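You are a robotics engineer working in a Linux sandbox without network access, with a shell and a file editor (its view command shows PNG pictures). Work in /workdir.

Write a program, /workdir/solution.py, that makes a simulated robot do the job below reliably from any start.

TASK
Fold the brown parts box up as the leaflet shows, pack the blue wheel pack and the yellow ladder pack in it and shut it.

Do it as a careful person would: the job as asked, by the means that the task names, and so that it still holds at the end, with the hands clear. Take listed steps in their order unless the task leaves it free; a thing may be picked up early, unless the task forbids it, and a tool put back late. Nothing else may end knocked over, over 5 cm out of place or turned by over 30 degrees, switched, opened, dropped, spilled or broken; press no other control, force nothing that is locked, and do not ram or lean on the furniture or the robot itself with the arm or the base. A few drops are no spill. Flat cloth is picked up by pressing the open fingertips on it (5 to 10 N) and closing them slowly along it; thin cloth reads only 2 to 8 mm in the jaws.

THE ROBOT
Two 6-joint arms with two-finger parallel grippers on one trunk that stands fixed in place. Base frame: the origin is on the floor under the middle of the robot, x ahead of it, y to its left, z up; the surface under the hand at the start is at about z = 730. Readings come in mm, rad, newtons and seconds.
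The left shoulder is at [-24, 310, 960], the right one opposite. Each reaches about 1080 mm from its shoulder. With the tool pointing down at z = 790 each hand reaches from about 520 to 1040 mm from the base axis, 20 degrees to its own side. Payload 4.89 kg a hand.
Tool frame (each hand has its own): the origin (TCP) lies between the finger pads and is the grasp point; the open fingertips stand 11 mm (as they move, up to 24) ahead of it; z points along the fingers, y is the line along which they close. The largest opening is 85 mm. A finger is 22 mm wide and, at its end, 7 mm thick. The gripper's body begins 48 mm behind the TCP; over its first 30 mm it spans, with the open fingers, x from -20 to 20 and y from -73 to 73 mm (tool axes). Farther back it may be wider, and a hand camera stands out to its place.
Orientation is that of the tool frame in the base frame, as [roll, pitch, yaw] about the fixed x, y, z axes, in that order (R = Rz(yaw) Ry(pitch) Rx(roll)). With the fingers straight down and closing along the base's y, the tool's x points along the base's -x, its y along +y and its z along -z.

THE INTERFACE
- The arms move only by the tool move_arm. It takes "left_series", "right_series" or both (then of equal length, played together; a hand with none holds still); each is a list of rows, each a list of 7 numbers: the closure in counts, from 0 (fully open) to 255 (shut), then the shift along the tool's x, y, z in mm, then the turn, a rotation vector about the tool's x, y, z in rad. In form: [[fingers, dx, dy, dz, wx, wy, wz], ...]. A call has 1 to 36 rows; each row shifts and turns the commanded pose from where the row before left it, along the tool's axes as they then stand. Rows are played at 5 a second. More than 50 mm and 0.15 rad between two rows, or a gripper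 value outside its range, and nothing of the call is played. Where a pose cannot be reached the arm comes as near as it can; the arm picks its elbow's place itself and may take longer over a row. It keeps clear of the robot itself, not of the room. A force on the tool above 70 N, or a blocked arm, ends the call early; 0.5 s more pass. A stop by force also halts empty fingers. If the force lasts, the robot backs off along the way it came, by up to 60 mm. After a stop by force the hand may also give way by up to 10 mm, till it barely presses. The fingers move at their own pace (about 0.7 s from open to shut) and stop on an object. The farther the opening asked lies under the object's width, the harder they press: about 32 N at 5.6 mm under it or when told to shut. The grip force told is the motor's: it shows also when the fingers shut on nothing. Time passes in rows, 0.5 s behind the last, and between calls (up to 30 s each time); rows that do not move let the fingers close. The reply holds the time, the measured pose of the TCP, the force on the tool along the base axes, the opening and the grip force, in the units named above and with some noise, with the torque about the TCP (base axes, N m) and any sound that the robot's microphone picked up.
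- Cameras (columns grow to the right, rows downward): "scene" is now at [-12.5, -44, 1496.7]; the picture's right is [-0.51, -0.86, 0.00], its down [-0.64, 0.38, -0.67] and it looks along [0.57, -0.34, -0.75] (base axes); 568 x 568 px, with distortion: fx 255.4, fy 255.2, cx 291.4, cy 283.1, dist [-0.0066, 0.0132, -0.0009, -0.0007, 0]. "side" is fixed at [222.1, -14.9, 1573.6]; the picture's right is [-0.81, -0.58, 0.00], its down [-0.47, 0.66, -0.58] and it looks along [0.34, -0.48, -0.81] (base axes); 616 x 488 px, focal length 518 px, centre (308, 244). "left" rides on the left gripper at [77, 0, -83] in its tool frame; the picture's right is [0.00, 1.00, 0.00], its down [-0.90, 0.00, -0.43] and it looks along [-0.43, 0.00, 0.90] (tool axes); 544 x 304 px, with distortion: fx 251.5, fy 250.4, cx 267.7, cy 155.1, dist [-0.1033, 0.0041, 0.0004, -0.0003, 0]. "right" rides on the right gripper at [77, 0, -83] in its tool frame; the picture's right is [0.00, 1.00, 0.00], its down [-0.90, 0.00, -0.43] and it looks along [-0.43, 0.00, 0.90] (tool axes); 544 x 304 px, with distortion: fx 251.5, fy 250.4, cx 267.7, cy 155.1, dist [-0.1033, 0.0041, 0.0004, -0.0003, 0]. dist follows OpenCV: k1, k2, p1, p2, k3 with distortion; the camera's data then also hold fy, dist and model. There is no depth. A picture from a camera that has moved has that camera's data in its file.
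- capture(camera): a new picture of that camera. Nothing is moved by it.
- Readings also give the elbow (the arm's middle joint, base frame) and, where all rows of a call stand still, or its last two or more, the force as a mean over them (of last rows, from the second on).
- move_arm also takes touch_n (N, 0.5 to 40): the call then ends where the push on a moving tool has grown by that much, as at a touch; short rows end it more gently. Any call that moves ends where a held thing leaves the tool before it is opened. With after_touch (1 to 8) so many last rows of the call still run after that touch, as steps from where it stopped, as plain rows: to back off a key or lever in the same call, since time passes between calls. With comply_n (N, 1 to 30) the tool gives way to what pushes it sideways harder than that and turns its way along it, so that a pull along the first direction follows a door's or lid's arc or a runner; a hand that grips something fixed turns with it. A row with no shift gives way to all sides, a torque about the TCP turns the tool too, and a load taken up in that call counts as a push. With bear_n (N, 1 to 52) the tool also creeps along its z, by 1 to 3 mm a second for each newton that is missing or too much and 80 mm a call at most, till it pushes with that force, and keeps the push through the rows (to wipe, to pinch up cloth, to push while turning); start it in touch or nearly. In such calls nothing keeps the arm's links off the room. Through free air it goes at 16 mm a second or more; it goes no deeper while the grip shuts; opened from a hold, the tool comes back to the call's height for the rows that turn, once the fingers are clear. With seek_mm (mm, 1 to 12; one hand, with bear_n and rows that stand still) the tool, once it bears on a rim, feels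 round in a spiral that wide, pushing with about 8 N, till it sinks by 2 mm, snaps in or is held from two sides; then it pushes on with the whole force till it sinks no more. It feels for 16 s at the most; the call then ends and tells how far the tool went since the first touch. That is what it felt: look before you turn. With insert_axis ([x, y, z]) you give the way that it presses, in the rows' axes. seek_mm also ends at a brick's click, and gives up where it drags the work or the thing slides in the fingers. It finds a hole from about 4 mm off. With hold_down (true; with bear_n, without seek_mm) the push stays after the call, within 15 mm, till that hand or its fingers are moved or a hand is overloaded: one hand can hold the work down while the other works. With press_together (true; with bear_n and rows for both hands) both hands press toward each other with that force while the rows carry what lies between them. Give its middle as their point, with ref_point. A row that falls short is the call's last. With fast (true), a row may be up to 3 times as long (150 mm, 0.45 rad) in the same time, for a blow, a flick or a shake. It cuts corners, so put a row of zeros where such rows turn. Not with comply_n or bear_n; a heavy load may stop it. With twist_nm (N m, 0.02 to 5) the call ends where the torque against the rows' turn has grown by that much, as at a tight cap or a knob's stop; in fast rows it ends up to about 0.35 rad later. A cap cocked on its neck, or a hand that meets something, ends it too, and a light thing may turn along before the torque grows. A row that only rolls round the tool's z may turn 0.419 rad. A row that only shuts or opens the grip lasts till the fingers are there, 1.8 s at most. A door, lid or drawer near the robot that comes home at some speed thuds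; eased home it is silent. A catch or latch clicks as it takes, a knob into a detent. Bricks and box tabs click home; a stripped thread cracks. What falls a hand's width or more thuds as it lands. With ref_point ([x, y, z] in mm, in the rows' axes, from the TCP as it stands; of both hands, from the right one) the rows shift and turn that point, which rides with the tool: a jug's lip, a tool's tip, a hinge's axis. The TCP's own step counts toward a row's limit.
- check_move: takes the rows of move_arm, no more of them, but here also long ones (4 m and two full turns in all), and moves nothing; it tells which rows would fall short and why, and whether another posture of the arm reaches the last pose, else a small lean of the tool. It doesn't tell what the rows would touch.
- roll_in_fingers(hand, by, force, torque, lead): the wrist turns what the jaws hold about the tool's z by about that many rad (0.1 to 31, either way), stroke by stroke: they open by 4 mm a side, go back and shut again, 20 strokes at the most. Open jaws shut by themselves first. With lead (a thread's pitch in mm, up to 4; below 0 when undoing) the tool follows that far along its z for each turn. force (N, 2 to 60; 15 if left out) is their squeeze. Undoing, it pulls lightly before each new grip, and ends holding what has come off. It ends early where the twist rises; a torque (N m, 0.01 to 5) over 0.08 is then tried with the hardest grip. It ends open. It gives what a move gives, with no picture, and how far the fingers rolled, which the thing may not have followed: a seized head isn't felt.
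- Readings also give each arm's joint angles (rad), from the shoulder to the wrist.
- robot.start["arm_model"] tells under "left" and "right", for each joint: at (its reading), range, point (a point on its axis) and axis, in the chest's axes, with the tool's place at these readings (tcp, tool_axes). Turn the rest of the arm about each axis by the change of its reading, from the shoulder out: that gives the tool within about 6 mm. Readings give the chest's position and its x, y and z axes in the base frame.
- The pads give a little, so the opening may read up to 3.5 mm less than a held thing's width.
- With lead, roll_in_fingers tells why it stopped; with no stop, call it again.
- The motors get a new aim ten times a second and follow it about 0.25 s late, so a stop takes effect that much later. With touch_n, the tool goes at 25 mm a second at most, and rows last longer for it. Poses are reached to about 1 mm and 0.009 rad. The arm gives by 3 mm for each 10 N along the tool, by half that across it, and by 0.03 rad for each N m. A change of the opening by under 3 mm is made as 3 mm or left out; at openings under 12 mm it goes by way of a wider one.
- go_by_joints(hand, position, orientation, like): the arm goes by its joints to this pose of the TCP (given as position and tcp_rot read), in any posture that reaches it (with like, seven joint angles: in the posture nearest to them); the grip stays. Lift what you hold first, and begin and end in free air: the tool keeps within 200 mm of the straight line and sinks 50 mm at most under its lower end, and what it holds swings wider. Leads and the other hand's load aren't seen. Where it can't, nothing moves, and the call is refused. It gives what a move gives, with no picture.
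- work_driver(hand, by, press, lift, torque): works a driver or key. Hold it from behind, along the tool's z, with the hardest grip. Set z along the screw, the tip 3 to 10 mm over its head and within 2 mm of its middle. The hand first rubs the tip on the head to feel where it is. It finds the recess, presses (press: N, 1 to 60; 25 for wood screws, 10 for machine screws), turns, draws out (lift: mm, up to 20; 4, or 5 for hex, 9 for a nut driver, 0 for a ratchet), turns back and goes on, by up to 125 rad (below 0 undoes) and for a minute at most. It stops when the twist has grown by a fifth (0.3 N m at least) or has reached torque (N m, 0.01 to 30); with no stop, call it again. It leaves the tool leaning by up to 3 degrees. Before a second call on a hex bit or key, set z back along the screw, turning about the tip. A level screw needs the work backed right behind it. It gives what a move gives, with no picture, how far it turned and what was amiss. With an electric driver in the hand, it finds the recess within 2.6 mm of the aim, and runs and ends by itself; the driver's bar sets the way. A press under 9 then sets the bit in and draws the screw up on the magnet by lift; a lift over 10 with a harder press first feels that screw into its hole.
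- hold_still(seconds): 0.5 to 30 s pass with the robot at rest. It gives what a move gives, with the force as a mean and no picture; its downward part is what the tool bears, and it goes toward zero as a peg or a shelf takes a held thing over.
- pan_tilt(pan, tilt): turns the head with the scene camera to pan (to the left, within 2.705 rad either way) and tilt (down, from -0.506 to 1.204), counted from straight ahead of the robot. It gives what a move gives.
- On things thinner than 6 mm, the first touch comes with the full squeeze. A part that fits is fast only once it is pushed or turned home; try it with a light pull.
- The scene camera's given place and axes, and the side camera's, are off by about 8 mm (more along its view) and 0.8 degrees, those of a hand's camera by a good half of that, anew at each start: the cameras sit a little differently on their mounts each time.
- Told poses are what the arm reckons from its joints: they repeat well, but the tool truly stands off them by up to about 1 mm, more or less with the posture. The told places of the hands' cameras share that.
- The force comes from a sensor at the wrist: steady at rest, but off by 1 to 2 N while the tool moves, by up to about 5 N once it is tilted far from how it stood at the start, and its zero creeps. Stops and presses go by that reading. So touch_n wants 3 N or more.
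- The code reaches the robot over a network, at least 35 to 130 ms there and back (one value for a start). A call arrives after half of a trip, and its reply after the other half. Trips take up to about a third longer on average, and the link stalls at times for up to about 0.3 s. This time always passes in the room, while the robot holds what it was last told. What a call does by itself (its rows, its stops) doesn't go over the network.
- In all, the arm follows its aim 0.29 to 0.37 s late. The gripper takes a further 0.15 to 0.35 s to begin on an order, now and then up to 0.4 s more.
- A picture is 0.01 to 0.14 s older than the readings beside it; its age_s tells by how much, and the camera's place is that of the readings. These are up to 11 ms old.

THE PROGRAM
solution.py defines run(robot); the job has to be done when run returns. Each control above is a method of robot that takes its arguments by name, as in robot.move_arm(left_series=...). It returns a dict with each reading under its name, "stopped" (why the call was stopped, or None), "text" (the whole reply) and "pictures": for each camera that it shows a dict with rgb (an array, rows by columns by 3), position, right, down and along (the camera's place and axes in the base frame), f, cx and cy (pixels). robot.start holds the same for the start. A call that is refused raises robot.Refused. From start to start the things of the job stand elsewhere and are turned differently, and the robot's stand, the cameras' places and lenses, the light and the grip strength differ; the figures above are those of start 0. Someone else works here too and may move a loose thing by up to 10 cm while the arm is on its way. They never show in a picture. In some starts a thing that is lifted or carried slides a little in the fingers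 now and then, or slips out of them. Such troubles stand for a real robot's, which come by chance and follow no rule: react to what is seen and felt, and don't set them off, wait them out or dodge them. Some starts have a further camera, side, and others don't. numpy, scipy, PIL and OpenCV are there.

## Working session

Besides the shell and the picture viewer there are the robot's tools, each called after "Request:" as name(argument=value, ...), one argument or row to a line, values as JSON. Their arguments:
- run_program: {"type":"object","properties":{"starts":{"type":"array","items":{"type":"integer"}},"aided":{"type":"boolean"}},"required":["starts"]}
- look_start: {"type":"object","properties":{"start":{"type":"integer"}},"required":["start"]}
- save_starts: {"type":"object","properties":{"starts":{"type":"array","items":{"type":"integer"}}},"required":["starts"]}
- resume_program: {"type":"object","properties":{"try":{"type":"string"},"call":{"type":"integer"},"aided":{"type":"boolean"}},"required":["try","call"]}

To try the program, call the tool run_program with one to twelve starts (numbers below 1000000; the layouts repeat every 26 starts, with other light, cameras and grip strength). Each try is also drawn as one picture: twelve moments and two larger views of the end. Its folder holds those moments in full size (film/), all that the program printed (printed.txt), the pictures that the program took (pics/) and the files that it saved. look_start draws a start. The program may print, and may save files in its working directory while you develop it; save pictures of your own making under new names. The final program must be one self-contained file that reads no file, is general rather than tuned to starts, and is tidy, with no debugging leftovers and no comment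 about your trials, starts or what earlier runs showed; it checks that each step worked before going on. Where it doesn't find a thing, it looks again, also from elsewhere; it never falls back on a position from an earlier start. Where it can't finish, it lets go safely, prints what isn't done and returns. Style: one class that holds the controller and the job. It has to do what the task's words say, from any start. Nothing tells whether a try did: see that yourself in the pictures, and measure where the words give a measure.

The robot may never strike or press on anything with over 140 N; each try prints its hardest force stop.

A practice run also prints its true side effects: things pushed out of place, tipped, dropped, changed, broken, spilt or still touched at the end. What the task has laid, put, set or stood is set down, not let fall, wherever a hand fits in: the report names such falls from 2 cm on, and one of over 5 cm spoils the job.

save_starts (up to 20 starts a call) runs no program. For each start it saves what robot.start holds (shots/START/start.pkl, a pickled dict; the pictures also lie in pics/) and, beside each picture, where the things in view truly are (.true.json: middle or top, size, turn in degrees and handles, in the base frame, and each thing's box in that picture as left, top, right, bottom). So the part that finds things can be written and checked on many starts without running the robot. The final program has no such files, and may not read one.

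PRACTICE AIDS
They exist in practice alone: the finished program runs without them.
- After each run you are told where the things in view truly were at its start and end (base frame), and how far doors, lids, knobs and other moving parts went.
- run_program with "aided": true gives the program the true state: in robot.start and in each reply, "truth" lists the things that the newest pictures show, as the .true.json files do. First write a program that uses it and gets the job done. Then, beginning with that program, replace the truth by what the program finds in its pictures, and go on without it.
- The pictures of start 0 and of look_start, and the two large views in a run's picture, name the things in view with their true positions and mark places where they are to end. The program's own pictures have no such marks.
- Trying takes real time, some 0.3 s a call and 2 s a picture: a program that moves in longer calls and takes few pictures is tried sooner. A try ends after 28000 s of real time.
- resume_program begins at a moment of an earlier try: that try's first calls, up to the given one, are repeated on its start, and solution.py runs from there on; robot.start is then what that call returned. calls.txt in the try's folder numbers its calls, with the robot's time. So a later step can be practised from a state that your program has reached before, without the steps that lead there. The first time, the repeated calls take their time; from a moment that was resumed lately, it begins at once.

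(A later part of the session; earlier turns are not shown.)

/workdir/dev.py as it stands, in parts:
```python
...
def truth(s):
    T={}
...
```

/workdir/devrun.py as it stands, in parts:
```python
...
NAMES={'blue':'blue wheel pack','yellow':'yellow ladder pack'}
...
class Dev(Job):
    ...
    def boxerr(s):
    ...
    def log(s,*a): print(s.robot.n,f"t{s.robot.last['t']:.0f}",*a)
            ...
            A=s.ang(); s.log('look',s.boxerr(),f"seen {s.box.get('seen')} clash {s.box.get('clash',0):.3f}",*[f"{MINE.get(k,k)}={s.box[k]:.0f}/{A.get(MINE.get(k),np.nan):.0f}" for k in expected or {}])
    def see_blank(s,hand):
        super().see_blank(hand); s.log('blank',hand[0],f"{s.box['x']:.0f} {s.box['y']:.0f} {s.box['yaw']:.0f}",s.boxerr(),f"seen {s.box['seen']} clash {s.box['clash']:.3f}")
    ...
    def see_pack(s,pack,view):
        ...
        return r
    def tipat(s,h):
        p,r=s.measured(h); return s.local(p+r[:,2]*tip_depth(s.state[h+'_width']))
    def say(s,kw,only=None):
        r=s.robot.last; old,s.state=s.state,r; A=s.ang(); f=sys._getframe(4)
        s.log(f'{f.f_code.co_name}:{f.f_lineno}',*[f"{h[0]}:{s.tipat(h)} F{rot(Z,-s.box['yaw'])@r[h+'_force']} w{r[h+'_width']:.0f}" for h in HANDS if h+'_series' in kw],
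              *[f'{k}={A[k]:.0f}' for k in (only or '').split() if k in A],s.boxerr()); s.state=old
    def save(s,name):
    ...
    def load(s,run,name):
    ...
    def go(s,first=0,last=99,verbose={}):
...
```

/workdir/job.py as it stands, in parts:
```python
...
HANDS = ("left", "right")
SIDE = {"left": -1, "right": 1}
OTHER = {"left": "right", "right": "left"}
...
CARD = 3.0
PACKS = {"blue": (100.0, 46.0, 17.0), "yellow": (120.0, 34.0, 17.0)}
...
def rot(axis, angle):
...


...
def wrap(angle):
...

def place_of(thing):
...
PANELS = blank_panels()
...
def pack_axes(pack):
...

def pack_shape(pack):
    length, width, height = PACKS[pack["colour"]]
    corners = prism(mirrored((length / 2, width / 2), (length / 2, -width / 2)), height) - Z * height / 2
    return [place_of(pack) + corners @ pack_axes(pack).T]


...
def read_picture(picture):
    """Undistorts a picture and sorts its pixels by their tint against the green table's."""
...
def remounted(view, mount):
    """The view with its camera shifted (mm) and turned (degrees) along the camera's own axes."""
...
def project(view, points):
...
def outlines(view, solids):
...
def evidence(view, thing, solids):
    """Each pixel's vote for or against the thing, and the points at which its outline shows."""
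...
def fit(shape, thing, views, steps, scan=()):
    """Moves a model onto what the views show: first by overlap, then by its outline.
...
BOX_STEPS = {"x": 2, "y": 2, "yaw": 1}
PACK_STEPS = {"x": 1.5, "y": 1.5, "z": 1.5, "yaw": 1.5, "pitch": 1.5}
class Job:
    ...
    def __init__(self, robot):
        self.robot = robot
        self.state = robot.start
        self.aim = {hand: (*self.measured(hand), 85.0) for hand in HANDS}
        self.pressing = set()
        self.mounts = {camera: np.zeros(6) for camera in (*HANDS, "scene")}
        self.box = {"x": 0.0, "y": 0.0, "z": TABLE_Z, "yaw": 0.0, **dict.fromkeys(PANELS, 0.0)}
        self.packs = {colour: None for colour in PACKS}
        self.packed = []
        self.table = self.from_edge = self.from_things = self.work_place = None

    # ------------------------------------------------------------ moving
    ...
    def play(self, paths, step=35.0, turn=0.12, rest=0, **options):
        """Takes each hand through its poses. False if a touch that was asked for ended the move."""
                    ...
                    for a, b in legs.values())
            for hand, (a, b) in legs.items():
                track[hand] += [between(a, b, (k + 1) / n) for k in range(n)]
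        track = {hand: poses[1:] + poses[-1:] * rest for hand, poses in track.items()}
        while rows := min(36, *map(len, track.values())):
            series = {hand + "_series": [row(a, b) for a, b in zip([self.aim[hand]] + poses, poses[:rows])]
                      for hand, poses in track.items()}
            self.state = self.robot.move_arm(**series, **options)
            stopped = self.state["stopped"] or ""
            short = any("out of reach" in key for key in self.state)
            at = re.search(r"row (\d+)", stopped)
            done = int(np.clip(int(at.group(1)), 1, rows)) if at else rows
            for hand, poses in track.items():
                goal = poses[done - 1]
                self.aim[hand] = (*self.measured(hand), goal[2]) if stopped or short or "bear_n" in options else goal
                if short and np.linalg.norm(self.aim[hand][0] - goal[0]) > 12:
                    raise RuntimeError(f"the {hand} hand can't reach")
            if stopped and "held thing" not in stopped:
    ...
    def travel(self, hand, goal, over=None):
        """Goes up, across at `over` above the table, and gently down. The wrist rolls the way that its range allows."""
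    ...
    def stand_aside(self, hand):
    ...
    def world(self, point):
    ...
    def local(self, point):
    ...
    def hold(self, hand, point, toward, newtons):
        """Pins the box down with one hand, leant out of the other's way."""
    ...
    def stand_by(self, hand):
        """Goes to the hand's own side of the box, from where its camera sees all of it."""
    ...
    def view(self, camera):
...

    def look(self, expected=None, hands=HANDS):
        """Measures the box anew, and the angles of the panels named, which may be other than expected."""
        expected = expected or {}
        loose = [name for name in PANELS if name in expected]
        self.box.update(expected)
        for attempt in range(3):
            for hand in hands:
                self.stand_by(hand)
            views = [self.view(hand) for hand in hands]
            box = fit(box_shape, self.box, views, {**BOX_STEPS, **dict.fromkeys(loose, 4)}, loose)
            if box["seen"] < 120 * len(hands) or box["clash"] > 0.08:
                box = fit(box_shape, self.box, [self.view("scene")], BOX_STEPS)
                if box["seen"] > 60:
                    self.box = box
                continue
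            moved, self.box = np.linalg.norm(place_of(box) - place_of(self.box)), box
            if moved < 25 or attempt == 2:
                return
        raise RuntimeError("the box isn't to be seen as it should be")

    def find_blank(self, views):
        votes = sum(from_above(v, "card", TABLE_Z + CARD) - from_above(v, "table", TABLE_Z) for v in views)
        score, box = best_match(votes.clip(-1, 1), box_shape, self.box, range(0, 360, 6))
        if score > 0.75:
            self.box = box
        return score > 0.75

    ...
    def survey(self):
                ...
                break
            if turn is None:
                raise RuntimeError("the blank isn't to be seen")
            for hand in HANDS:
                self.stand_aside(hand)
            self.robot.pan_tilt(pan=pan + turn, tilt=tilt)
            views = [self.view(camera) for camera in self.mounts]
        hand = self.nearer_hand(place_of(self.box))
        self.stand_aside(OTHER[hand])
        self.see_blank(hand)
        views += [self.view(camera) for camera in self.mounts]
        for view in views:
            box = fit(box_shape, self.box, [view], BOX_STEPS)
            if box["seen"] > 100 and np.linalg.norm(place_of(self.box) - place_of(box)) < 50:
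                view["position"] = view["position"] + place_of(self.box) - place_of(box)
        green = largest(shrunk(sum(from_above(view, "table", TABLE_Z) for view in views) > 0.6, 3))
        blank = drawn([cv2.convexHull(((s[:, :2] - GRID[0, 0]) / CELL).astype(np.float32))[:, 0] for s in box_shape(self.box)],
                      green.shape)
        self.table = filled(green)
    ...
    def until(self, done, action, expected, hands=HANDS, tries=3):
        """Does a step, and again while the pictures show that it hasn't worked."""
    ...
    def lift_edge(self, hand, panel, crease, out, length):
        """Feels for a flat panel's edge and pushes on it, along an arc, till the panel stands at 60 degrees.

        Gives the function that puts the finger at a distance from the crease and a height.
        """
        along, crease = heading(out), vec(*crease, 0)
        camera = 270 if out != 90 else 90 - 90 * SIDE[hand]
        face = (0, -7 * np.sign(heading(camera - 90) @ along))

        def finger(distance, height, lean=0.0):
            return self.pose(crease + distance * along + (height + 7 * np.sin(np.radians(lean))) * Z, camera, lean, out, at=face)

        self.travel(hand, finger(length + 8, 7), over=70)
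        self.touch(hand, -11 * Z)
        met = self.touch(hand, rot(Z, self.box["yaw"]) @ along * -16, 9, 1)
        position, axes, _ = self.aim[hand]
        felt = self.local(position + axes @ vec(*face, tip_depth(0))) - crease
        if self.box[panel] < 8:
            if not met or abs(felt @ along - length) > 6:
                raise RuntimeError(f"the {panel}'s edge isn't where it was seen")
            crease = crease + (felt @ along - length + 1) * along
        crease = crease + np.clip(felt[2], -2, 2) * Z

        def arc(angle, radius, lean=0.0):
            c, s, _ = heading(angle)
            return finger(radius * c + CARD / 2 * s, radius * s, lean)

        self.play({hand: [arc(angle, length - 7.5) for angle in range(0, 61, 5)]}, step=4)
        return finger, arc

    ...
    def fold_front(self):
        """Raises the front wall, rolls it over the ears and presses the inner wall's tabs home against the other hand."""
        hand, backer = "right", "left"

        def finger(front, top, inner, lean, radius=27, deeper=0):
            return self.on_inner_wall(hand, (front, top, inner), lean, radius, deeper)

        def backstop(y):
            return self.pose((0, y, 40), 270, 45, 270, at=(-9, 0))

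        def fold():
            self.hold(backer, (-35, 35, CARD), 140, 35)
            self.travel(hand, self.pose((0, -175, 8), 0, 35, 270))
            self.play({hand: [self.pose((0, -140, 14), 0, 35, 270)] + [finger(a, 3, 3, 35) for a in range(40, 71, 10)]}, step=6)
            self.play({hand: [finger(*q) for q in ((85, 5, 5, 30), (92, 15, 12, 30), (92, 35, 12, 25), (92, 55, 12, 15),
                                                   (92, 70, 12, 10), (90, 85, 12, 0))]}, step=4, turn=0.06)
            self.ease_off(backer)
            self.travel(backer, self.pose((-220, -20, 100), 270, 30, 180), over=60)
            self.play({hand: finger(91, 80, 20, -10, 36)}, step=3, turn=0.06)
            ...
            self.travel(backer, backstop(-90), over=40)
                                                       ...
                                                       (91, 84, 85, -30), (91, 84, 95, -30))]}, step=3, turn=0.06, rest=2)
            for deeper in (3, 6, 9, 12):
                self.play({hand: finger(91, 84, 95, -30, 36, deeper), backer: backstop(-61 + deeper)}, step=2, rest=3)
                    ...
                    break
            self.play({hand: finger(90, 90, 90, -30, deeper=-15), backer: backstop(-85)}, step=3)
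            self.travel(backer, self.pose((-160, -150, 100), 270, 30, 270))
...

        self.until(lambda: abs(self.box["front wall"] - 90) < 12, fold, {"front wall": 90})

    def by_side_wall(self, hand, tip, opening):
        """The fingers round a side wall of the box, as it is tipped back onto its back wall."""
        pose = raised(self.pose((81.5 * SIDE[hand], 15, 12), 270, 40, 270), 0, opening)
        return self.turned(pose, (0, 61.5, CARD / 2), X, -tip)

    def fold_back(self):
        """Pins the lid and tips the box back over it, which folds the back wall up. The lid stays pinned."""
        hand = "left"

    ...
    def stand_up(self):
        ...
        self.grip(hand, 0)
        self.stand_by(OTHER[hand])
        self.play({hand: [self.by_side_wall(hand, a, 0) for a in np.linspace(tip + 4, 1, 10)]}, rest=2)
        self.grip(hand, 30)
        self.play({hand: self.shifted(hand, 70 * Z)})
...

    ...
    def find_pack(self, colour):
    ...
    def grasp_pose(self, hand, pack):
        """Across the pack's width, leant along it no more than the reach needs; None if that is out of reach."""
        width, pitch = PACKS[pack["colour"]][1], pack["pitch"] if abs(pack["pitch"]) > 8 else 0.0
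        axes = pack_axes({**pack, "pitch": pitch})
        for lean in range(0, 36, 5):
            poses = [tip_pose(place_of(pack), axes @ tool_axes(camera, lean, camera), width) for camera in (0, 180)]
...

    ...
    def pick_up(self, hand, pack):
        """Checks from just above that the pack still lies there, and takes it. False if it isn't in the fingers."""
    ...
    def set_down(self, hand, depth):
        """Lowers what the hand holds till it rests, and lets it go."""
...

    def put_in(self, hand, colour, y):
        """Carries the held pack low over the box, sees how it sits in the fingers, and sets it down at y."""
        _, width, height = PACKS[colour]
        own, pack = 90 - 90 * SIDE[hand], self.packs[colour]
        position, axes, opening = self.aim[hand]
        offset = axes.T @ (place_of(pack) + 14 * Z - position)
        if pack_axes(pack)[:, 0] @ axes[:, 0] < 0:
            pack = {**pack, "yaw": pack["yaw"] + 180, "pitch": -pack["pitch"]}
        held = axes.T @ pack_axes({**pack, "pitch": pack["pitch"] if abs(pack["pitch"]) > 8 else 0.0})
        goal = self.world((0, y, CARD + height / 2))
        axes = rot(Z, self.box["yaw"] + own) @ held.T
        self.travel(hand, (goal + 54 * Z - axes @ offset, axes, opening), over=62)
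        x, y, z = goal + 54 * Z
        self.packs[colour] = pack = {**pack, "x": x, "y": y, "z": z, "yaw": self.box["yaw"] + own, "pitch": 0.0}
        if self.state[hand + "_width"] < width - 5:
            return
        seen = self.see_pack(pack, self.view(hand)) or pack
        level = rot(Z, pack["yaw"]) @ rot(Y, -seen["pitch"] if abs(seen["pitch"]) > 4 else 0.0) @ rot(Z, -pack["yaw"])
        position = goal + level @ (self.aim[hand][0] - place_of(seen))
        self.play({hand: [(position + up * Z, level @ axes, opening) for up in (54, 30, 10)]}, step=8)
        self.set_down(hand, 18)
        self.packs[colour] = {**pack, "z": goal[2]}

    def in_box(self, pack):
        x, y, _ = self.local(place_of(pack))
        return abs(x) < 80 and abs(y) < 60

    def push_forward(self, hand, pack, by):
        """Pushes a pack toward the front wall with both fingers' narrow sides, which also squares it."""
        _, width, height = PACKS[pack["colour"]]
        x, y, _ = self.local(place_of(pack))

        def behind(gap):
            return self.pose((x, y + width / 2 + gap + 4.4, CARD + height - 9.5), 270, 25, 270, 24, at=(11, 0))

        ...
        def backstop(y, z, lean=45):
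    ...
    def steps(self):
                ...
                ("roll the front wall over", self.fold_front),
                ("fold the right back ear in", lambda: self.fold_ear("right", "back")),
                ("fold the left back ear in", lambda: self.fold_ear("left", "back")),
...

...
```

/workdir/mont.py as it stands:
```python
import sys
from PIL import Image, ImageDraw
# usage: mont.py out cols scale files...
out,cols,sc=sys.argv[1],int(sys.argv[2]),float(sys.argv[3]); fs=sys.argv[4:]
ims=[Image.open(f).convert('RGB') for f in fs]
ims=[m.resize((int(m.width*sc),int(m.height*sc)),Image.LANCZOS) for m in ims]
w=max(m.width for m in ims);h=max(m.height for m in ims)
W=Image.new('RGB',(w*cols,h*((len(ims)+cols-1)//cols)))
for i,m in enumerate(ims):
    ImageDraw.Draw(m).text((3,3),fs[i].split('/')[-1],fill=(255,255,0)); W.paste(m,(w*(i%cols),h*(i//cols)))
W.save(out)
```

```bash
cd /workdir; grep -n -B3 -A2 "click" runs/0[23]*/printed.txt | cut -c1-220 | head -40; tail -22 runs/024*/printed.txt | cut -c1-200; ls runs/037_start9/pics | tail -12
```

```text
runs/025_start9/printed.txt:1:  ! 271.1  ['heard: click, click']
runs/025_start9/printed.txt-2-279 max r:[51.  38.8  4.6] F[ 0.1  0.4 -0. ] w0 LS=90 RS=90 LFE=90 RFE=90 LBE=-40 RBE=150 FW=90 WT=81 IW=98 box[0 1 2] 0 t0
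runs/025_start9/printed.txt-3-301 max l:[-50.6  39.7   5.1] F[1.8 0.4 0.8] w0 LS=90 RS=90 LFE=90 RFE=90 LBE=147 RBE=78 FW=91 WT=81 IW=98 box[0 0 1] 0 t0
--
runs/037_start0/printed.txt-22-108 t258 == 7 crease the front wall
runs/037_start0/printed.txt-23-131 t320 look err(0.8,0.8,0.8,-0.3) seen 1644 clash 0.007 FW=89/90
runs/037_start0/printed.txt-24-131 t320 == 8 roll the front wall over
runs/037_start0/printed.txt:25:  ! 133 t326 press:429 hold:479  ['heard: click, click']
runs/037_start0/printed.txt-26-142 t349 look err(1.0,0.7,0.8,-0.3) seen 1578 clash 0.004 RBE=79/79 RS=94/90
runs/037_start0/printed.txt-27-142 t349 == 9 fold the right back ear in
--
runs/037_start9/printed.txt-19-94 t227 == 7 crease the front wall
runs/037_start9/printed.txt-20-117 t289 look err(-0.1,-0.7,-1.1,-0.1) seen 1689 clash 0.006 FW=90/90
runs/037_start9/printed.txt-21-117 t289 == 8 roll the front wall over
runs/037_start9/printed.txt:22:  ! 119 t295 press:429 hold:479  ['heard: click, click']
runs/037_start9/printed.txt-23-128 t319 look err(0.5,-0.5,-1.1,-0.2) seen 1595 clash 0.005 RBE=77/77 RS=95/90
runs/037_start9/printed.txt-24-128 t319 == 9 fold the right back ear in
  ? gap -3 low 81 at 224.4 tuck run
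227 out r:[  0.4 -17.5  42.2] F[-0.1 -2.7  6.5] w0 LS=84 RS=84 LFE=98 RFE=98 FW=91 WT=55 IW=45 box[0 1 1] 0 t0
  ? gap -3 low 40 at 226.8 tuck run
  ? gap 2 low 42 at 228.9 travel tuck
241 backed r:[  0.2 -16.6  40.6] F[0.3 0.9 2.3] w0 l:[  1.  -68.6  33. ] F[ 2.2 -2.6  1.2] w0 LS=84 RS=84 LFE=94 RFE=94 FW=90 WT=61 IW=43 box[-1  2  1] 1 t0
243 (91, 88, 45, -20) r:[ -0.4 -24.   24.4] F[2.1 0.3 4.2] w0 l:[  0.9 -67.8  33.1] F[ 1.5 -1.8  1.1] w0 LS=88 RS=88 LFE=94 RFE=94 FW=91 WT=82 IW=48 box[-1  2  1] 1 t0
245 (91, 89, 60, -28) r:[ -0.  -30.4  17.7] F[1.7 1.1 3.7] w0 l:[  1.  -68.2  33.1] F[ 2.  -2.8  1.2] w0 LS=90 RS=90 LFE=90 RFE=90 FW=90 WT=97 IW=48 box[-1  2  1] 1 t0
247 (91, 86, 72, -30) r:[  0.1 -34.   15.4] F[1.5 2.6 2.8] w0 l:[  1.  -68.3  33.1] F[ 2.  -3.7  1.2] w0 LS=90 RS=90 LFE=90 RFE=90 FW=90 WT=98 IW=54 box[-1  2  1] 1 t0
248 (91, 84, 85, -30) r:[  0.4 -37.7  14.3] F[0.2 7.1 3. ] w0 l:[  1.4 -69.9  33.3] F[ 2.7 -7.5  0.9] w0 LS=90 RS=90 LFE=90 RFE=90 FW=90 WT=98 IW=58 box[-1  0  1] 1 t0
250 (91, 84, 95, -30) r:[  0.1 -40.1  14.4] F[ 1.2 13.   2.2] w0 l:[  0.8 -71.9  33.6] F[  1.9 -13.3   1.3] w0 LS=90 RS=90 LFE=90 RFE=90 FW=91 WT=97 IW=58 box[-2 -2  2] 1 t0
  ? gap 8 low 31 at 249.7 tuck run
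251 home r:[  0.8 -40.8  14.6] F[-0.9 21.3  2.8] w0 l:[  1.5 -72.4  33.6] F[  2.8 -21.7   1.9] w0 LS=90 RS=90 LFE=90 RFE=90 FW=91 WT=96 IW=59 box[-1 -3  2] 1 t0
  ? gap 2 low 31 at 251.4 tuck run
253 home r:[  0.6 -43.7  15.6] F[-0.2 23.3  3.3] w0 l:[  1.2 -69.8  33.4] F[  2.3 -26.2   1.9] w0 LS=90 RS=90 LFE=90 RFE=90 FW=91 WT=72 IW=98 box[-1  0  2] 1 t0
  ? gap -3 low 31 at 253.2 tuck run
255 home r:[  0.8 -45.   15.3] F[ 1.1 25.2  1.3] w0 l:[  1.3 -67.4  33.7] F[  2.  -26.5   3.2] w0 LS=90 RS=90 LFE=90 RFE=90 FW=91 WT=72 IW=108 box[0 2 2] 1 t0
  ? gap -3 low 31 at 254.9 tuck run
259 rel LS=90 RS=90 LFE=90 RFE=90 FW=90 WT=78 IW=101 box[-1  1  2] 0 t0
266 end LS=90 RS=90 LFE=90 RFE=90 LBE=-40 RBE=-39 FW=90 WT=78 IW=101 box[-1  1  2] 0 t0
== checkpoint front call 114
244_right.json
244_right.png
251_left.json
251_left.png
252_right.json
252_right.png
255_left.json
255_left.png
256_right.json
256_right.png
259_right.json
259_right.png
```

```bash
cd /workdir; python3 - <<'E'
s=open('job.py').read()
s=s.replace("@ along * -16, 9, 1)","@ along * -20, 9, 1)")
open('job.py','w').write(s)
s=open('devrun.py').read()
s=s.replace("for k in (only or '').split() if k in A],s.boxerr())","for k in (only or '').split() if k in A],*[s.packat(c) for c in NAMES if c in (only or '')],s.boxerr())")
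s=s.replace("    def tipat(s,h):","    def packat(s,c):\n        t=s.robot.truth[NAMES[c]]; return f\"{c[0]}{s.local(np.array(t['centre'])).round().astype(int)} y{wrap(2*(t['yaw']-s.box['yaw']))/2:.0f} t{t['tilt']}\"\n    def tipat(s,h):")
open('devrun.py','w').write(s)
E
cat > solution.py <<'E'
import sys; sys.path.insert(0,'/workdir')
from devrun import *
def run(robot):
    j=Dev(robot); j.load('037_start9','cp13')
    p=j.find_pack('yellow'); j.pick_up('right',p); j.robot.verbose=lambda kw:j.say(kw,'yellow')
    j.put_in('right','yellow',-5); j.view('right'); j.view('side' if 0 else 'left')
E
python3 mont.py m.png 3 0.8 runs/037_start9/pics/2[2-9]*.png; ls runs/037_start9/pics/*.png | tail -12
```

```text
runs/037_start9/pics/204_left.png
runs/037_start9/pics/219_right.png
runs/037_start9/pics/230_left.png
runs/037_start9/pics/231_right.png
runs/037_start9/pics/234_right.png
runs/037_start9/pics/237_right.png
runs/037_start9/pics/244_right.png
runs/037_start9/pics/251_left.png
runs/037_start9/pics/252_right.png
runs/037_start9/pics/255_left.png
runs/037_start9/pics/256_right.png
runs/037_start9/pics/259_right.png
```

Request:
resume_program(
  try="037_start9",
  call=190,
  aided=true,
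)

```text
start 9: the program ran to its end; ended at 518 s after 17 calls; force stops 0; side effects: none; picture: runs/039_start9/film.png
truly, at the start (base frame, mm): brown parts box middle [703.0, 110.0, 731.0], turned -96.0 degrees; blue wheel pack middle [961.0, -131.0, 747.0], turned -23.0 degrees; brown parts box inside top [705.0, 110.0, 733.0], turned -96.0 degrees; yellow ladder pack middle [927.0, -214.0, 747.0], turned -23.0 degrees; brown parts box left front ear middle [629.0, 222.0, 731.0], turned to -0.0 degrees (shut 90.0, open 0.0); brown parts box left side middle [714.0, 213.0, 731.0], turned to 0.0 degrees (shut 90.0, open 0.0); brown parts box left back ear middle [796.0, 204.0, 731.0], turned to 0.0 degrees (shut 90.0, open 0.0); brown parts box front wall middle [620.0, 119.0, 731.0], turned to -0.0 degrees (shut 90.0, open 0.0); brown parts box wall top middle [596.0, 122.0, 731.0], turned to -0.0 degrees (shut 90.0, open 0.0); brown parts box inner wall middle [571.0, 124.0, 731.0], turned to 0.0 degrees (shut 90.0, open 0.0); spares project board middle [944.0, -172.0, 734.0], turned -23.0 degrees; brown parts box right side middle [693.0, 8.0, 731.0], turned to 0.0 degrees (shut 90.0, open 0.0); brown parts box right back ear middle [775.0, 0.0, 731.0], turned to 0.0 degrees (shut 90.0, open 0.0); brown parts box back wall middle [786.0, 102.0, 731.0], turned to -0.0 degrees (shut 90.0, open 0.0); brown parts box left lid wing middle [876.0, 186.0, 731.0], turned to 0.0 degrees (shut 90.0, open 0.0); brown parts box right front ear middle [608.0, 17.0, 731.0], turned to -0.0 degrees (shut 90.0, open 0.0)
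truly, at the end (base frame, mm): brown parts box middle [611.0, 152.0, 731.0], turned -78.0 degrees; blue wheel pack middle [961.0, -131.0, 747.0], turned -23.0 degrees; brown parts box inside top [613.0, 152.0, 733.0], turned -78.0 degrees; yellow ladder pack middle [618.0, 128.0, 763.0], turned 94.0 degrees; brown parts box wall top middle [554.0, 140.0, 775.0], turned to 79.2 degrees (shut 90.0, open 0.0); brown parts box right side middle [629.0, 72.0, 753.0], turned to 89.7 degrees (shut 90.0, open 0.0); brown parts box inner wall middle [558.0, 141.0, 755.0], turned to 99.7 degrees (shut 90.0, open 0.0); brown parts box right back ear middle [683.0, 109.0, 753.0], turned to 84.3 degrees (shut 90.0, open 0.0); brown parts box right front ear middle [566.0, 87.0, 753.0], turned to 89.5 degrees (shut 90.0, open 0.0); brown parts box front wall middle [551.0, 139.0, 753.0], turned to 89.4 degrees (shut 90.0, open 0.0); brown parts box back wall middle [689.0, 169.0, 743.0], turned to 33.3 degrees (shut 90.0, open 0.0); brown parts box left front ear middle [543.0, 193.0, 753.0], turned to 89.5 degrees (shut 90.0, open 0.0); brown parts box left back ear middle [659.0, 221.0, 753.0], turned to 84.1 degrees (shut 90.0, open 0.0); brown parts box left side middle [594.0, 232.0, 753.0], turned to 89.5 degrees (shut 90.0, open 0.0); brown parts box right lid wing middle [763.0, 106.0, 801.0], turned to 90.1 degrees (shut 90.0, open 0.0); brown parts box lid middle [753.0, 183.0, 786.0], turned to -0.1 degrees (shut 90.0, open 0.0)
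truly, parts that move: brown parts box left front ear turns from 90 (shut) to 0 (open) degrees: -0 at the start, -78.7 to 147.9 on the way, 89.5 at the end; brown parts box left side turns from 90 (shut) to 0 (open) degrees: 0 at the start, 0 to 160.9 on the way, 89.5 at the end; brown parts box left back ear turns from 90 (shut) to 0 (open) degrees: 0 at the start, -78.7 to 149.7 on the way, 84.1 at the end; brown parts box front wall turns from 90 (shut) to 0 (open) degrees: -0 at the start, -0 to 91.4 on the way, 89.4 at the end; brown parts box wall top turns from 90 (shut) to 0 (open) degrees: -0 at the start, -0 to 95.5 on the way, 79.2 at the end; brown parts box inner wall turns from 90 (shut) to 0 (open) degrees: 0 at the start, 0 to 109.3 on the way, 99.7 at the end; brown parts box right side turns from 90 (shut) to 0 (open) degrees: 0 at the start, 0 to 160.7 on the way, 89.7 at the end; brown parts box right back ear turns from 90 (shut) to 0 (open) degrees: 0 at the start, -77.9 to 149 on the way, 84.3 at the end
193 t495 pack yellow ok seen 430 clash 0.04 pitch 0 err[ 1.1  1.5 -3.8] 0.3 tilt0 at[363. 281.  18.]
195 t498 pack yellow ok seen 468 clash 0.02 pitch -3 err[0.5 0.3 0.3] 0.5 tilt0 at[363. 281.  18.]
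200 t511 travel:455 r:[ 0.2 -5.1 65.7] F[0.9 0.  0. ] w34 y[ 0 -5 67] y0 t0 err(22.6,10.9,-0.1,-8.3)
201 t511 pack yellow ok seen 312 clash 0.02 pitch -1 err[0.  0.4 0.2] 0.2 tilt0 at[-0. -5. 67.]
202 t513 put_in:1013 r:[ 0.4 -4.5 29.2] F[ 4.1 -4.1 17.8] w34 y[ 1 -4 33] y0 t21 err(22.6,10.9,-0.1,-8.3)
203 t514 touch:421 r:[ 0.2 -4.7 24.6] F[ 0.2 -0.  -0.1] w34 y[ 1 -4 35] y0 t21 err(22.6,10.9,-0.1,-8.3)
204 t516 grip:415 r:[ 1.2 -4.7 26.2] F[ 1.2 -0.5  0. ] w42 y[ 2 -5 34] y0 t21 err(22.6,10.9,-0.1,-8.3)
205 t518 set_down:992 r:[ 1.3 -4.9 71.7] F[ 1.1 -0.6 -0.4] w42 y[ 2 -5 34] y0 t21 err(22.6,10.9,-0.1,-8.3)
```

View /workdir/m.png

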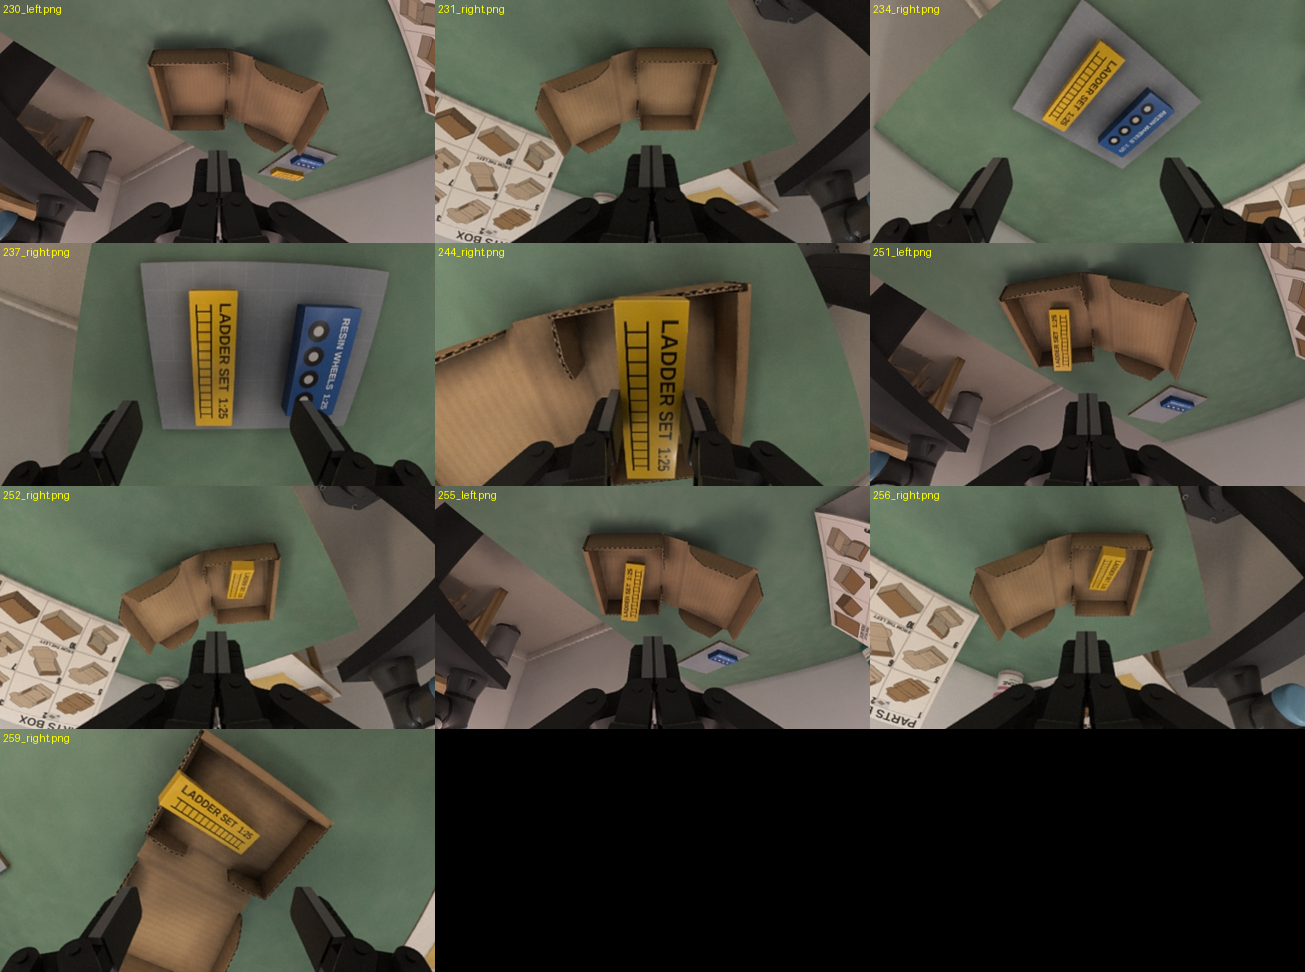

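```bash
cd /workdir; python3 - <<'E'
s=open('job.py').read()
def rep(a,b,n=1):
    global s
    assert s.count(a)>=1,a
    s=s.replace(a,b)
def between(a,b,new):
    global s
    i,j=s.index(a),s.index(b); s=s[:i]+new+s[j:]
between("    def look(self, expected=None","    def find_blank(self",'''    def measure(self, views, loose=()):
        """Fits the box, with the angles of the loose panels, to the views. False if they don't bear it out."""
        box = fit(box_shape, self.box, views, {**BOX_STEPS, **dict.fromkeys(loose, 4)}, loose)
        if box["seen"] < 120 * len(views) or box["clash"] > 0.08:
            return False
        self.box = box
        return True

    def look(self, expected=None, hands=HANDS):
        """Measures the box anew, and the angles of the panels named, which may be other than expected."""
        expected = expected or {}
        self.box.update(expected)
        for attempt in range(3):
            before = place_of(self.box)
            for hand in hands:
                self.stand_by(hand)
            if self.measure([self.view(hand) for hand in hands], [name for name in PANELS if name in expected]):
                if np.linalg.norm(place_of(self.box) - before) < 25 or attempt == 2:
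                    return
            elif (box := fit(box_shape, self.box, [self.view("scene")], BOX_STEPS))["seen"] > 60:
                self.box = box
        raise RuntimeError("the box isn't to be seen as it should be")

''')
between("    def put_in(self, hand","    def in_box(self",'''    def put_in(self, hand, colour, y):
        """Carries the held pack low over the box's side, sees how it and the box now lie, and sets it down at y."""
        _, width, height = PACKS[colour]
        own, pack = 90 - 90 * SIDE[hand], self.packs[colour]
        position, axes, opening = self.aim[hand]
        if pack_axes(pack)[:, 0] @ axes[:, 0] < 0:
            pack = {**pack, "yaw": pack["yaw"] + 180, "pitch": -pack["pitch"]}
        offset, held = axes.T @ (place_of(pack) + 14 * Z - position), axes.T @ pack_axes(settled(pack))

        def carrying(x, z):
            turned = rot(Z, self.box["yaw"] + own) @ held.T
            return self.world((x, y, z + height / 2)) - turned @ offset, turned, opening

        if not self.in_box(pack):
            beside = self.local(place_of(pack))[0] * SIDE[hand] > 180
            self.travel(hand, carrying(220 * SIDE[hand], 40), over=40 if beside else None)
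        for _ in range(3):
            self.travel(hand, carrying(0, 56), over=60)
            if self.state[hand + "_width"] < width - 5:
                return
            before, view = self.world((0, y, 56 + height / 2)), self.view(hand)
            pack = {**pack, **dict(zip("xyz", before)), "yaw": self.box["yaw"] + own, "pitch": 0.0}
            if pack := self.see_pack(pack, view) or pack:
                position, axes, _ = self.aim[hand]
                offset, held = axes.T @ (place_of(pack) - position), axes.T @ pack_axes(settled(pack, 4))
            if not self.measure([view]):
                self.look(hands=[OTHER[hand]])
            if np.linalg.norm(self.world((0, y, 56 + height / 2)) - before) < 10:
                break
        self.play({hand: [carrying(0, 56), carrying(0, CARD + 10)]}, step=6, touch_n=8)
        self.set_down(hand, 18)
        self.packs[colour] = {**pack, "z": self.box["z"] + CARD + height / 2}

''')
rep('''def pack_shape(pack):''','''def settled(pack, least=8):
    """The pack without a slope that is too small to be told from level."""
    return pack if abs(pack["pitch"]) > least else {**pack, "pitch": 0.0}


def pack_shape(pack):''')
rep('''        width, pitch = PACKS[pack["colour"]][1], pack["pitch"] if abs(pack["pitch"]) > 8 else 0.0
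        axes = pack_axes({**pack, "pitch": pitch})
''','''        width, axes = PACKS[pack["colour"]][1], pack_axes(settled(pack))
''')
rep('''            if pack := self.see_pack(pack, view) or pack:
                position, axes, _ = self.aim[hand]
                offset, held = axes.T @ (place_of(pack) - position), axes.T @ pack_axes(settled(pack, 4))
''','''            pack, (position, axes, _) = self.see_pack(pack, view) or pack, self.aim[hand]
            offset, held = axes.T @ (place_of(pack) - position), axes.T @ pack_axes(settled(pack, 4))
''')
rep('''        self.stand_by(OTHER[hand])
        return hand
''','''        self.stand_aside(OTHER[hand])
        return hand
''')
between("            for deeper in (3, 6, 9, 12):","            self.play({hand: finger(90, 90, 90",'''            for deeper in (3, 6, 9, 11):
                self.play({hand: finger(91, 84, 95, -30, 36, deeper), backer: backstop(-61 + deeper)}, step=2, rest=3)
''')
rep('''        self.until(lambda: abs(self.box["front wall"] - 90) < 12, fold, {"front wall": 90})
''','''        self.until(lambda: abs(self.box["front wall"] - 90) < 12, fold, {"front wall": 90})

    def seat_tabs(self):
        """Presses on the wall top till the inner wall's two tabs have clicked into the floor."""
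        for x, newtons in ((-10, 25), (-40, 35), (20, 35), (-10, 45)):
            if self.clicks < 2:
                self.hold("left", (x, -53, 53), 240, newtons)
        if self.clicks < 2:
            print("The tabs weren't heard to click, but the front wall stands.")
''')
rep('''                ("fold the right back ear in"''','''                ("press the tabs home", self.seat_tabs),
                ("fold the right back ear in"''')
rep("        self.packed = []\n","        self.packed = []\n        self.clicks = 0\n")
rep('''            stopped = self.state["stopped"] or ""
''','''            self.clicks += str(self.state.get("heard", "")).count("click")
            stopped = self.state["stopped"] or ""
''')
rep("Raises the front wall, rolls it over the ears and presses the inner wall's tabs home against the other hand.","Raises the front wall, rolls it over the ears and presses the inner wall in against the other hand.")
open('job.py','w').write(s)
s=open('devrun.py').read()
s=s.replace("    def see_blank(s,hand):","    def measure(s,views,loose=()):\n        b=fit(box_shape,s.box,views,BOX_STEPS); r=super().measure(views,loose)\n        if not r or sys._getframe(1).f_code.co_name!='look': s.log('measure',r,s.boxerr(),f\"seen {b['seen']} clash {b['clash']:.3f}\")\n        return r\n    def see_blank(s,hand):")
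open('devrun.py','w').write(s)
E
cat > solution.py <<'E'
import sys; sys.path.insert(0,'/workdir')
from devrun import *
def run(robot):
    j=Dev(robot); j.load('037_start9','cp13'); j.go(first=15,verbose={16:'BW LID FL'})
E
```

```text
(no output)
```

Request:
resume_program(
  try="037_start9",
  call=190,
  aided=true,
)

```text
start 9: the program ran to its end; ended at 730 s after 122 calls; force stops 0; side effects: none; picture: runs/040_start9/film.png
truly, at the start (base frame, mm): brown parts box middle [703.0, 110.0, 731.0], turned -96.0 degrees; blue wheel pack middle [961.0, -131.0, 747.0], turned -23.0 degrees; brown parts box inside top [705.0, 110.0, 733.0], turned -96.0 degrees; yellow ladder pack middle [927.0, -214.0, 747.0], turned -23.0 degrees; brown parts box left front ear middle [629.0, 222.0, 731.0], turned to -0.0 degrees (shut 90.0, open 0.0); brown parts box left side middle [714.0, 213.0, 731.0], turned to 0.0 degrees (shut 90.0, open 0.0); brown parts box left back ear middle [796.0, 204.0, 731.0], turned to 0.0 degrees (shut 90.0, open 0.0); brown parts box front wall middle [620.0, 119.0, 731.0], turned to -0.0 degrees (shut 90.0, open 0.0); brown parts box wall top middle [596.0, 122.0, 731.0], turned to -0.0 degrees (shut 90.0, open 0.0); brown parts box inner wall middle [571.0, 124.0, 731.0], turned to 0.0 degrees (shut 90.0, open 0.0); spares project board middle [944.0, -172.0, 734.0], turned -23.0 degrees; brown parts box right side middle [693.0, 8.0, 731.0], turned to 0.0 degrees (shut 90.0, open 0.0); brown parts box right back ear middle [775.0, 0.0, 731.0], turned to 0.0 degrees (shut 90.0, open 0.0); brown parts box back wall middle [786.0, 102.0, 731.0], turned to -0.0 degrees (shut 90.0, open 0.0); brown parts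 box left lid wing middle [876.0, 186.0, 731.0], turned to 0.0 degrees (shut 90.0, open 0.0); brown parts box right front ear middle [608.0, 17.0, 731.0], turned to -0.0 degrees (shut 90.0, open 0.0)
truly, at the end (base frame, mm): brown parts box middle [623.0, 130.0, 731.0], turned -86.0 degrees; blue wheel pack middle [961.0, -131.0, 747.0], turned -23.0 degrees; brown parts box inside top [625.0, 130.0, 733.0], turned -86.0 degrees; yellow ladder pack middle [619.0, 127.0, 741.0], turned 93.0 degrees; brown parts box inner wall middle [568.0, 127.0, 755.0], turned to 99.6 degrees (shut 90.0, open 0.0); brown parts box wall top middle [564.0, 126.0, 775.0], turned to 79.2 degrees (shut 90.0, open 0.0); brown parts box front wall middle [561.0, 126.0, 753.0], turned to 89.4 degrees (shut 90.0, open 0.0); brown parts box right front ear middle [568.0, 72.0, 753.0], turned to 89.5 degrees (shut 90.0, open 0.0); brown parts box right side middle [628.0, 49.0, 753.0], turned to 89.8 degrees (shut 90.0, open 0.0); brown parts box left side middle [618.0, 212.0, 753.0], turned to 89.5 degrees (shut 90.0, open 0.0); brown parts box right back ear middle [687.0, 77.0, 753.0], turned to 84.4 degrees (shut 90.0, open 0.0); brown parts box back wall middle [702.0, 135.0, 743.0], turned to 33.3 degrees (shut 90.0, open 0.0); brown parts box left back ear middle [680.0, 191.0, 753.0], turned to 84.0 degrees (shut 90.0, open 0.0); brown parts box lid middle [767.0, 140.0, 786.0], turned to -0.1 degrees (shut 90.0, open 0.0); brown parts box right lid wing middle [766.0, 62.0, 801.0], turned to 90.0 degrees (shut 90.0, open 0.0); brown parts box left lid wing middle [756.0, 216.0, 801.0], turned to 91.1 degrees (shut 90.0, open 0.0)
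truly, parts that move: brown parts box left front ear turns from 90 (shut) to 0 (open) degrees: -0 at the start, -0 to -0 on the way, -0 at the end; brown parts box left side turns from 90 (shut) to 0 (open) degrees: 0 at the start, 0 to 89.5 on the way, 89.5 at the end; brown parts box left back ear turns from 90 (shut) to 0 (open) degrees: 0 at the start, 0 to 84.1 on the way, 84 at the end; brown parts box front wall turns from 90 (shut) to 0 (open) degrees: -0 at the start, -0 to 89.4 on the way, 89.4 at the end; brown parts box wall top turns from 90 (shut) to 0 (open) degrees: -0 at the start, -0 to 79.2 on the way, 79.2 at the end; brown parts box inner wall turns from 90 (shut) to 0 (open) degrees: 0 at the start, 0 to 99.7 on the way, 99.6 at the end; brown parts box right side turns from 90 (shut) to 0 (open) degrees: 0 at the start, 0 to 89.8 on the way, 89.8 at the end; brown parts box right back ear turns from 90 (shut) to 0 (open) degrees: 0 at the start, 0 to 84.5 on the way, 84.4 at the end
.]
203 t516 pack yellow ok seen 375 clash 0.02 pitch -1 err[-0.1  0.6 -1.1] 0.6 tilt0 at[-1. -6. 67.]
203 t516 measure True err(-1.1,0.7,-0.1,-0.5) seen 402 clash 0.001
211 t532 look err(0.2,0.2,-0.1,-0.4) seen 1321 clash 0.002
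214 t539 pack yellow ok seen 456 clash 0.05 pitch 3 err[-1.3 -0.6  6.4] -0.5 tilt0 at[-0. -3. 12.]
217 t544 pack yellow ok seen 387 clash 0.02 pitch 5 err[-0.2 -0.1  6.8] -0.5 tilt0 at[-0. -3. 12.]
  ! 220 t550 grip:422 pick_up:997 stopped in row 3 (right hand): the held thing left the tool; the commanded pose is now the 
225 t558 pack yellow ok seen 455 clash 0.03 pitch 4 err[-0.9 -0.8  7.9] -0.8 tilt0 at[-0. -3. 12.]
228 t563 pack yellow ok seen 439 clash 0.02 pitch 5 err[ 0.2 -0.1  7.3] -0.3 tilt0 at[-0. -3. 12.]
235 t577 pack yellow ok seen 453 clash 0.03 pitch 4 err[-0.4 -0.8  8. ] -0.8 tilt0 at[-0. -3. 12.]
238 t582 pack yellow ok seen 397 clash 0.02 pitch 5 err[ 0.5 -0.1  6.4] -0.5 tilt0 at[-0. -3. 12.]
244 t591 pack yellow ok seen 321 clash 0.02 pitch -1 err[-0.8  0.5 -1.8] 0.7 tilt0 at[-1. -5. 59.]
244 t591 measure True err(2.9,0.6,-0.1,-0.2) seen 513 clash 0.011
252 t606 look err(-0.1,0.5,-0.1,-0.4) seen 1310 clash 0.002
255 t614 pack yellow ok seen 462 clash 0.03 pitch 4 err[-0.8 -1.3  7.8] -0.8 tilt0 at[ 3. -4. 12.]
258 t619 pack yellow ok seen 401 clash 0.02 pitch 6 err[-0.1 -0.6  7.2] -0.4 tilt0 at[ 3. -4. 12.]
265 t633 pack yellow ok seen 453 clash 0.04 pitch 4 err[-1.  -1.2  8.1] -0.7 tilt0 at[ 3. -4. 12.]
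268 t638 pack yellow ok seen 442 clash 0.02 pitch 6 err[-0.1 -0.5  7.1] -0.3 tilt0 at[ 3. -4. 12.]
275 t656 pack yellow ok seen 457 clash 0.04 pitch 4 err[-0.8 -1.3  8.2] -0.8 tilt0 at[ 3. -4. 12.]
278 t660 pack yellow ok seen 416 clash 0.02 pitch 6 err[ 0.  -0.1  7.2] -0.4 tilt0 at[ 3. -4. 12.]
285 t678 pack yellow ok seen 459 clash 0.02 pitch 5 err[-1.5 -1.3  8.7] -0.8 tilt0 at[ 3. -4. 12.]
288 t683 pack yellow ok seen 401 clash 0.02 pitch 5 err[-0.3 -0.4  7.1] -0.4 tilt0 at[ 3. -4. 12.]
295 t697 pack yellow ok seen 454 clash 0.03 pitch 4 err[-0.5 -1.3  8.8] -0.7 tilt0 at[ 3. -5. 12.]
298 t702 pack yellow ok seen 407 clash 0.02 pitch 6 err[ 0.5 -0.6  7.3] -0.2 tilt0 at[ 3. -5. 12.]
305 t716 pack yellow ok seen 455 clash 0.02 pitch 4 err[-0.5 -1.   8. ] -0.6 tilt0 at[ 3. -5. 12.]
308 t721 pack yellow ok seen 410 clash 0.02 pitch 6 err[ 0.3 -0.1  7.2] -0.4 tilt0 at[ 3. -5. 12.]
STOPPED the yellow pack doesn't get into the box
LFE=90 LS=90 LBE=84 FW=89 WT=79 IW=100 RS=90 RBE=84 BW=33 LW=91 RFE=90 LID=-0 RW=90 FL=55
```

```bash
cd /workdir; cat > t_pack.py <<'E'
import sys,pickle,glob
from devrun import *
run=glob.glob(f'runs/{sys.argv[1]}*')[0]; P=pickle.load(open(run+'/pics.pkl','rb'))
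cp=pickle.load(open(sorted(glob.glob(f'runs/{sys.argv[2]}*/cp*.pkl'))[-1],'rb')); ims=[]
for n,cam,pic,T in P:
    if n in map(int,sys.argv[4:]):
        c=sys.argv[3]; t=T[NAMES[c]]; v=remounted(read_picture(pic),cp['mounts'][cam])
        true={'colour':c,**dict(zip('xyz',t['centre'])),'yaw':t['yaw'],'pitch':0.}
        p=fit(pack_shape,true,[v],PACK_STEPS); print(n,place_of(p)-place_of(true),round(p['pitch'],1),p['seen'],round(p['clash'],2))
        im=cv2.undistort(np.array(pic['rgb']),v['lens'],np.array(pic['dist'],float)); s=4; im=cv2.resize(im,None,fx=s,fy=s,interpolation=cv2.INTER_CUBIC)
        for q,col in((true,(0,255,0)),(p,(255,0,255))): cv2.polylines(im,[((outlines(v,pack_shape(q))[0]+.5)*s).astype(np.int32)],True,col)
        for u in evidence(v,true,pack_shape(true))[1]: cv2.circle(im,tuple(int(a) for a in (u+.5)*s),1,(255,0,0),-1)
        u=(project(v,place_of(true)[None])[0]*s).astype(int); im=cv2.copyMakeBorder(im,400,400,400,400,0)[u[1]+50:u[1]+750,u[0]+150:u[0]+650]; ims.append(im)
cv2.imwrite('m.png',np.hstack(ims)[...,::-1])
E
python3 t_pack.py 040 037_start9 yellow 193 214 217
```

```text
193 [ 1.3  1.4 -4.6] -0.8 430 0.05
214 [-1.3 -0.6  6.4] 2.6 456 0.05
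217 [-0.2 -0.1  6.8] 5.3 387 0.02
```

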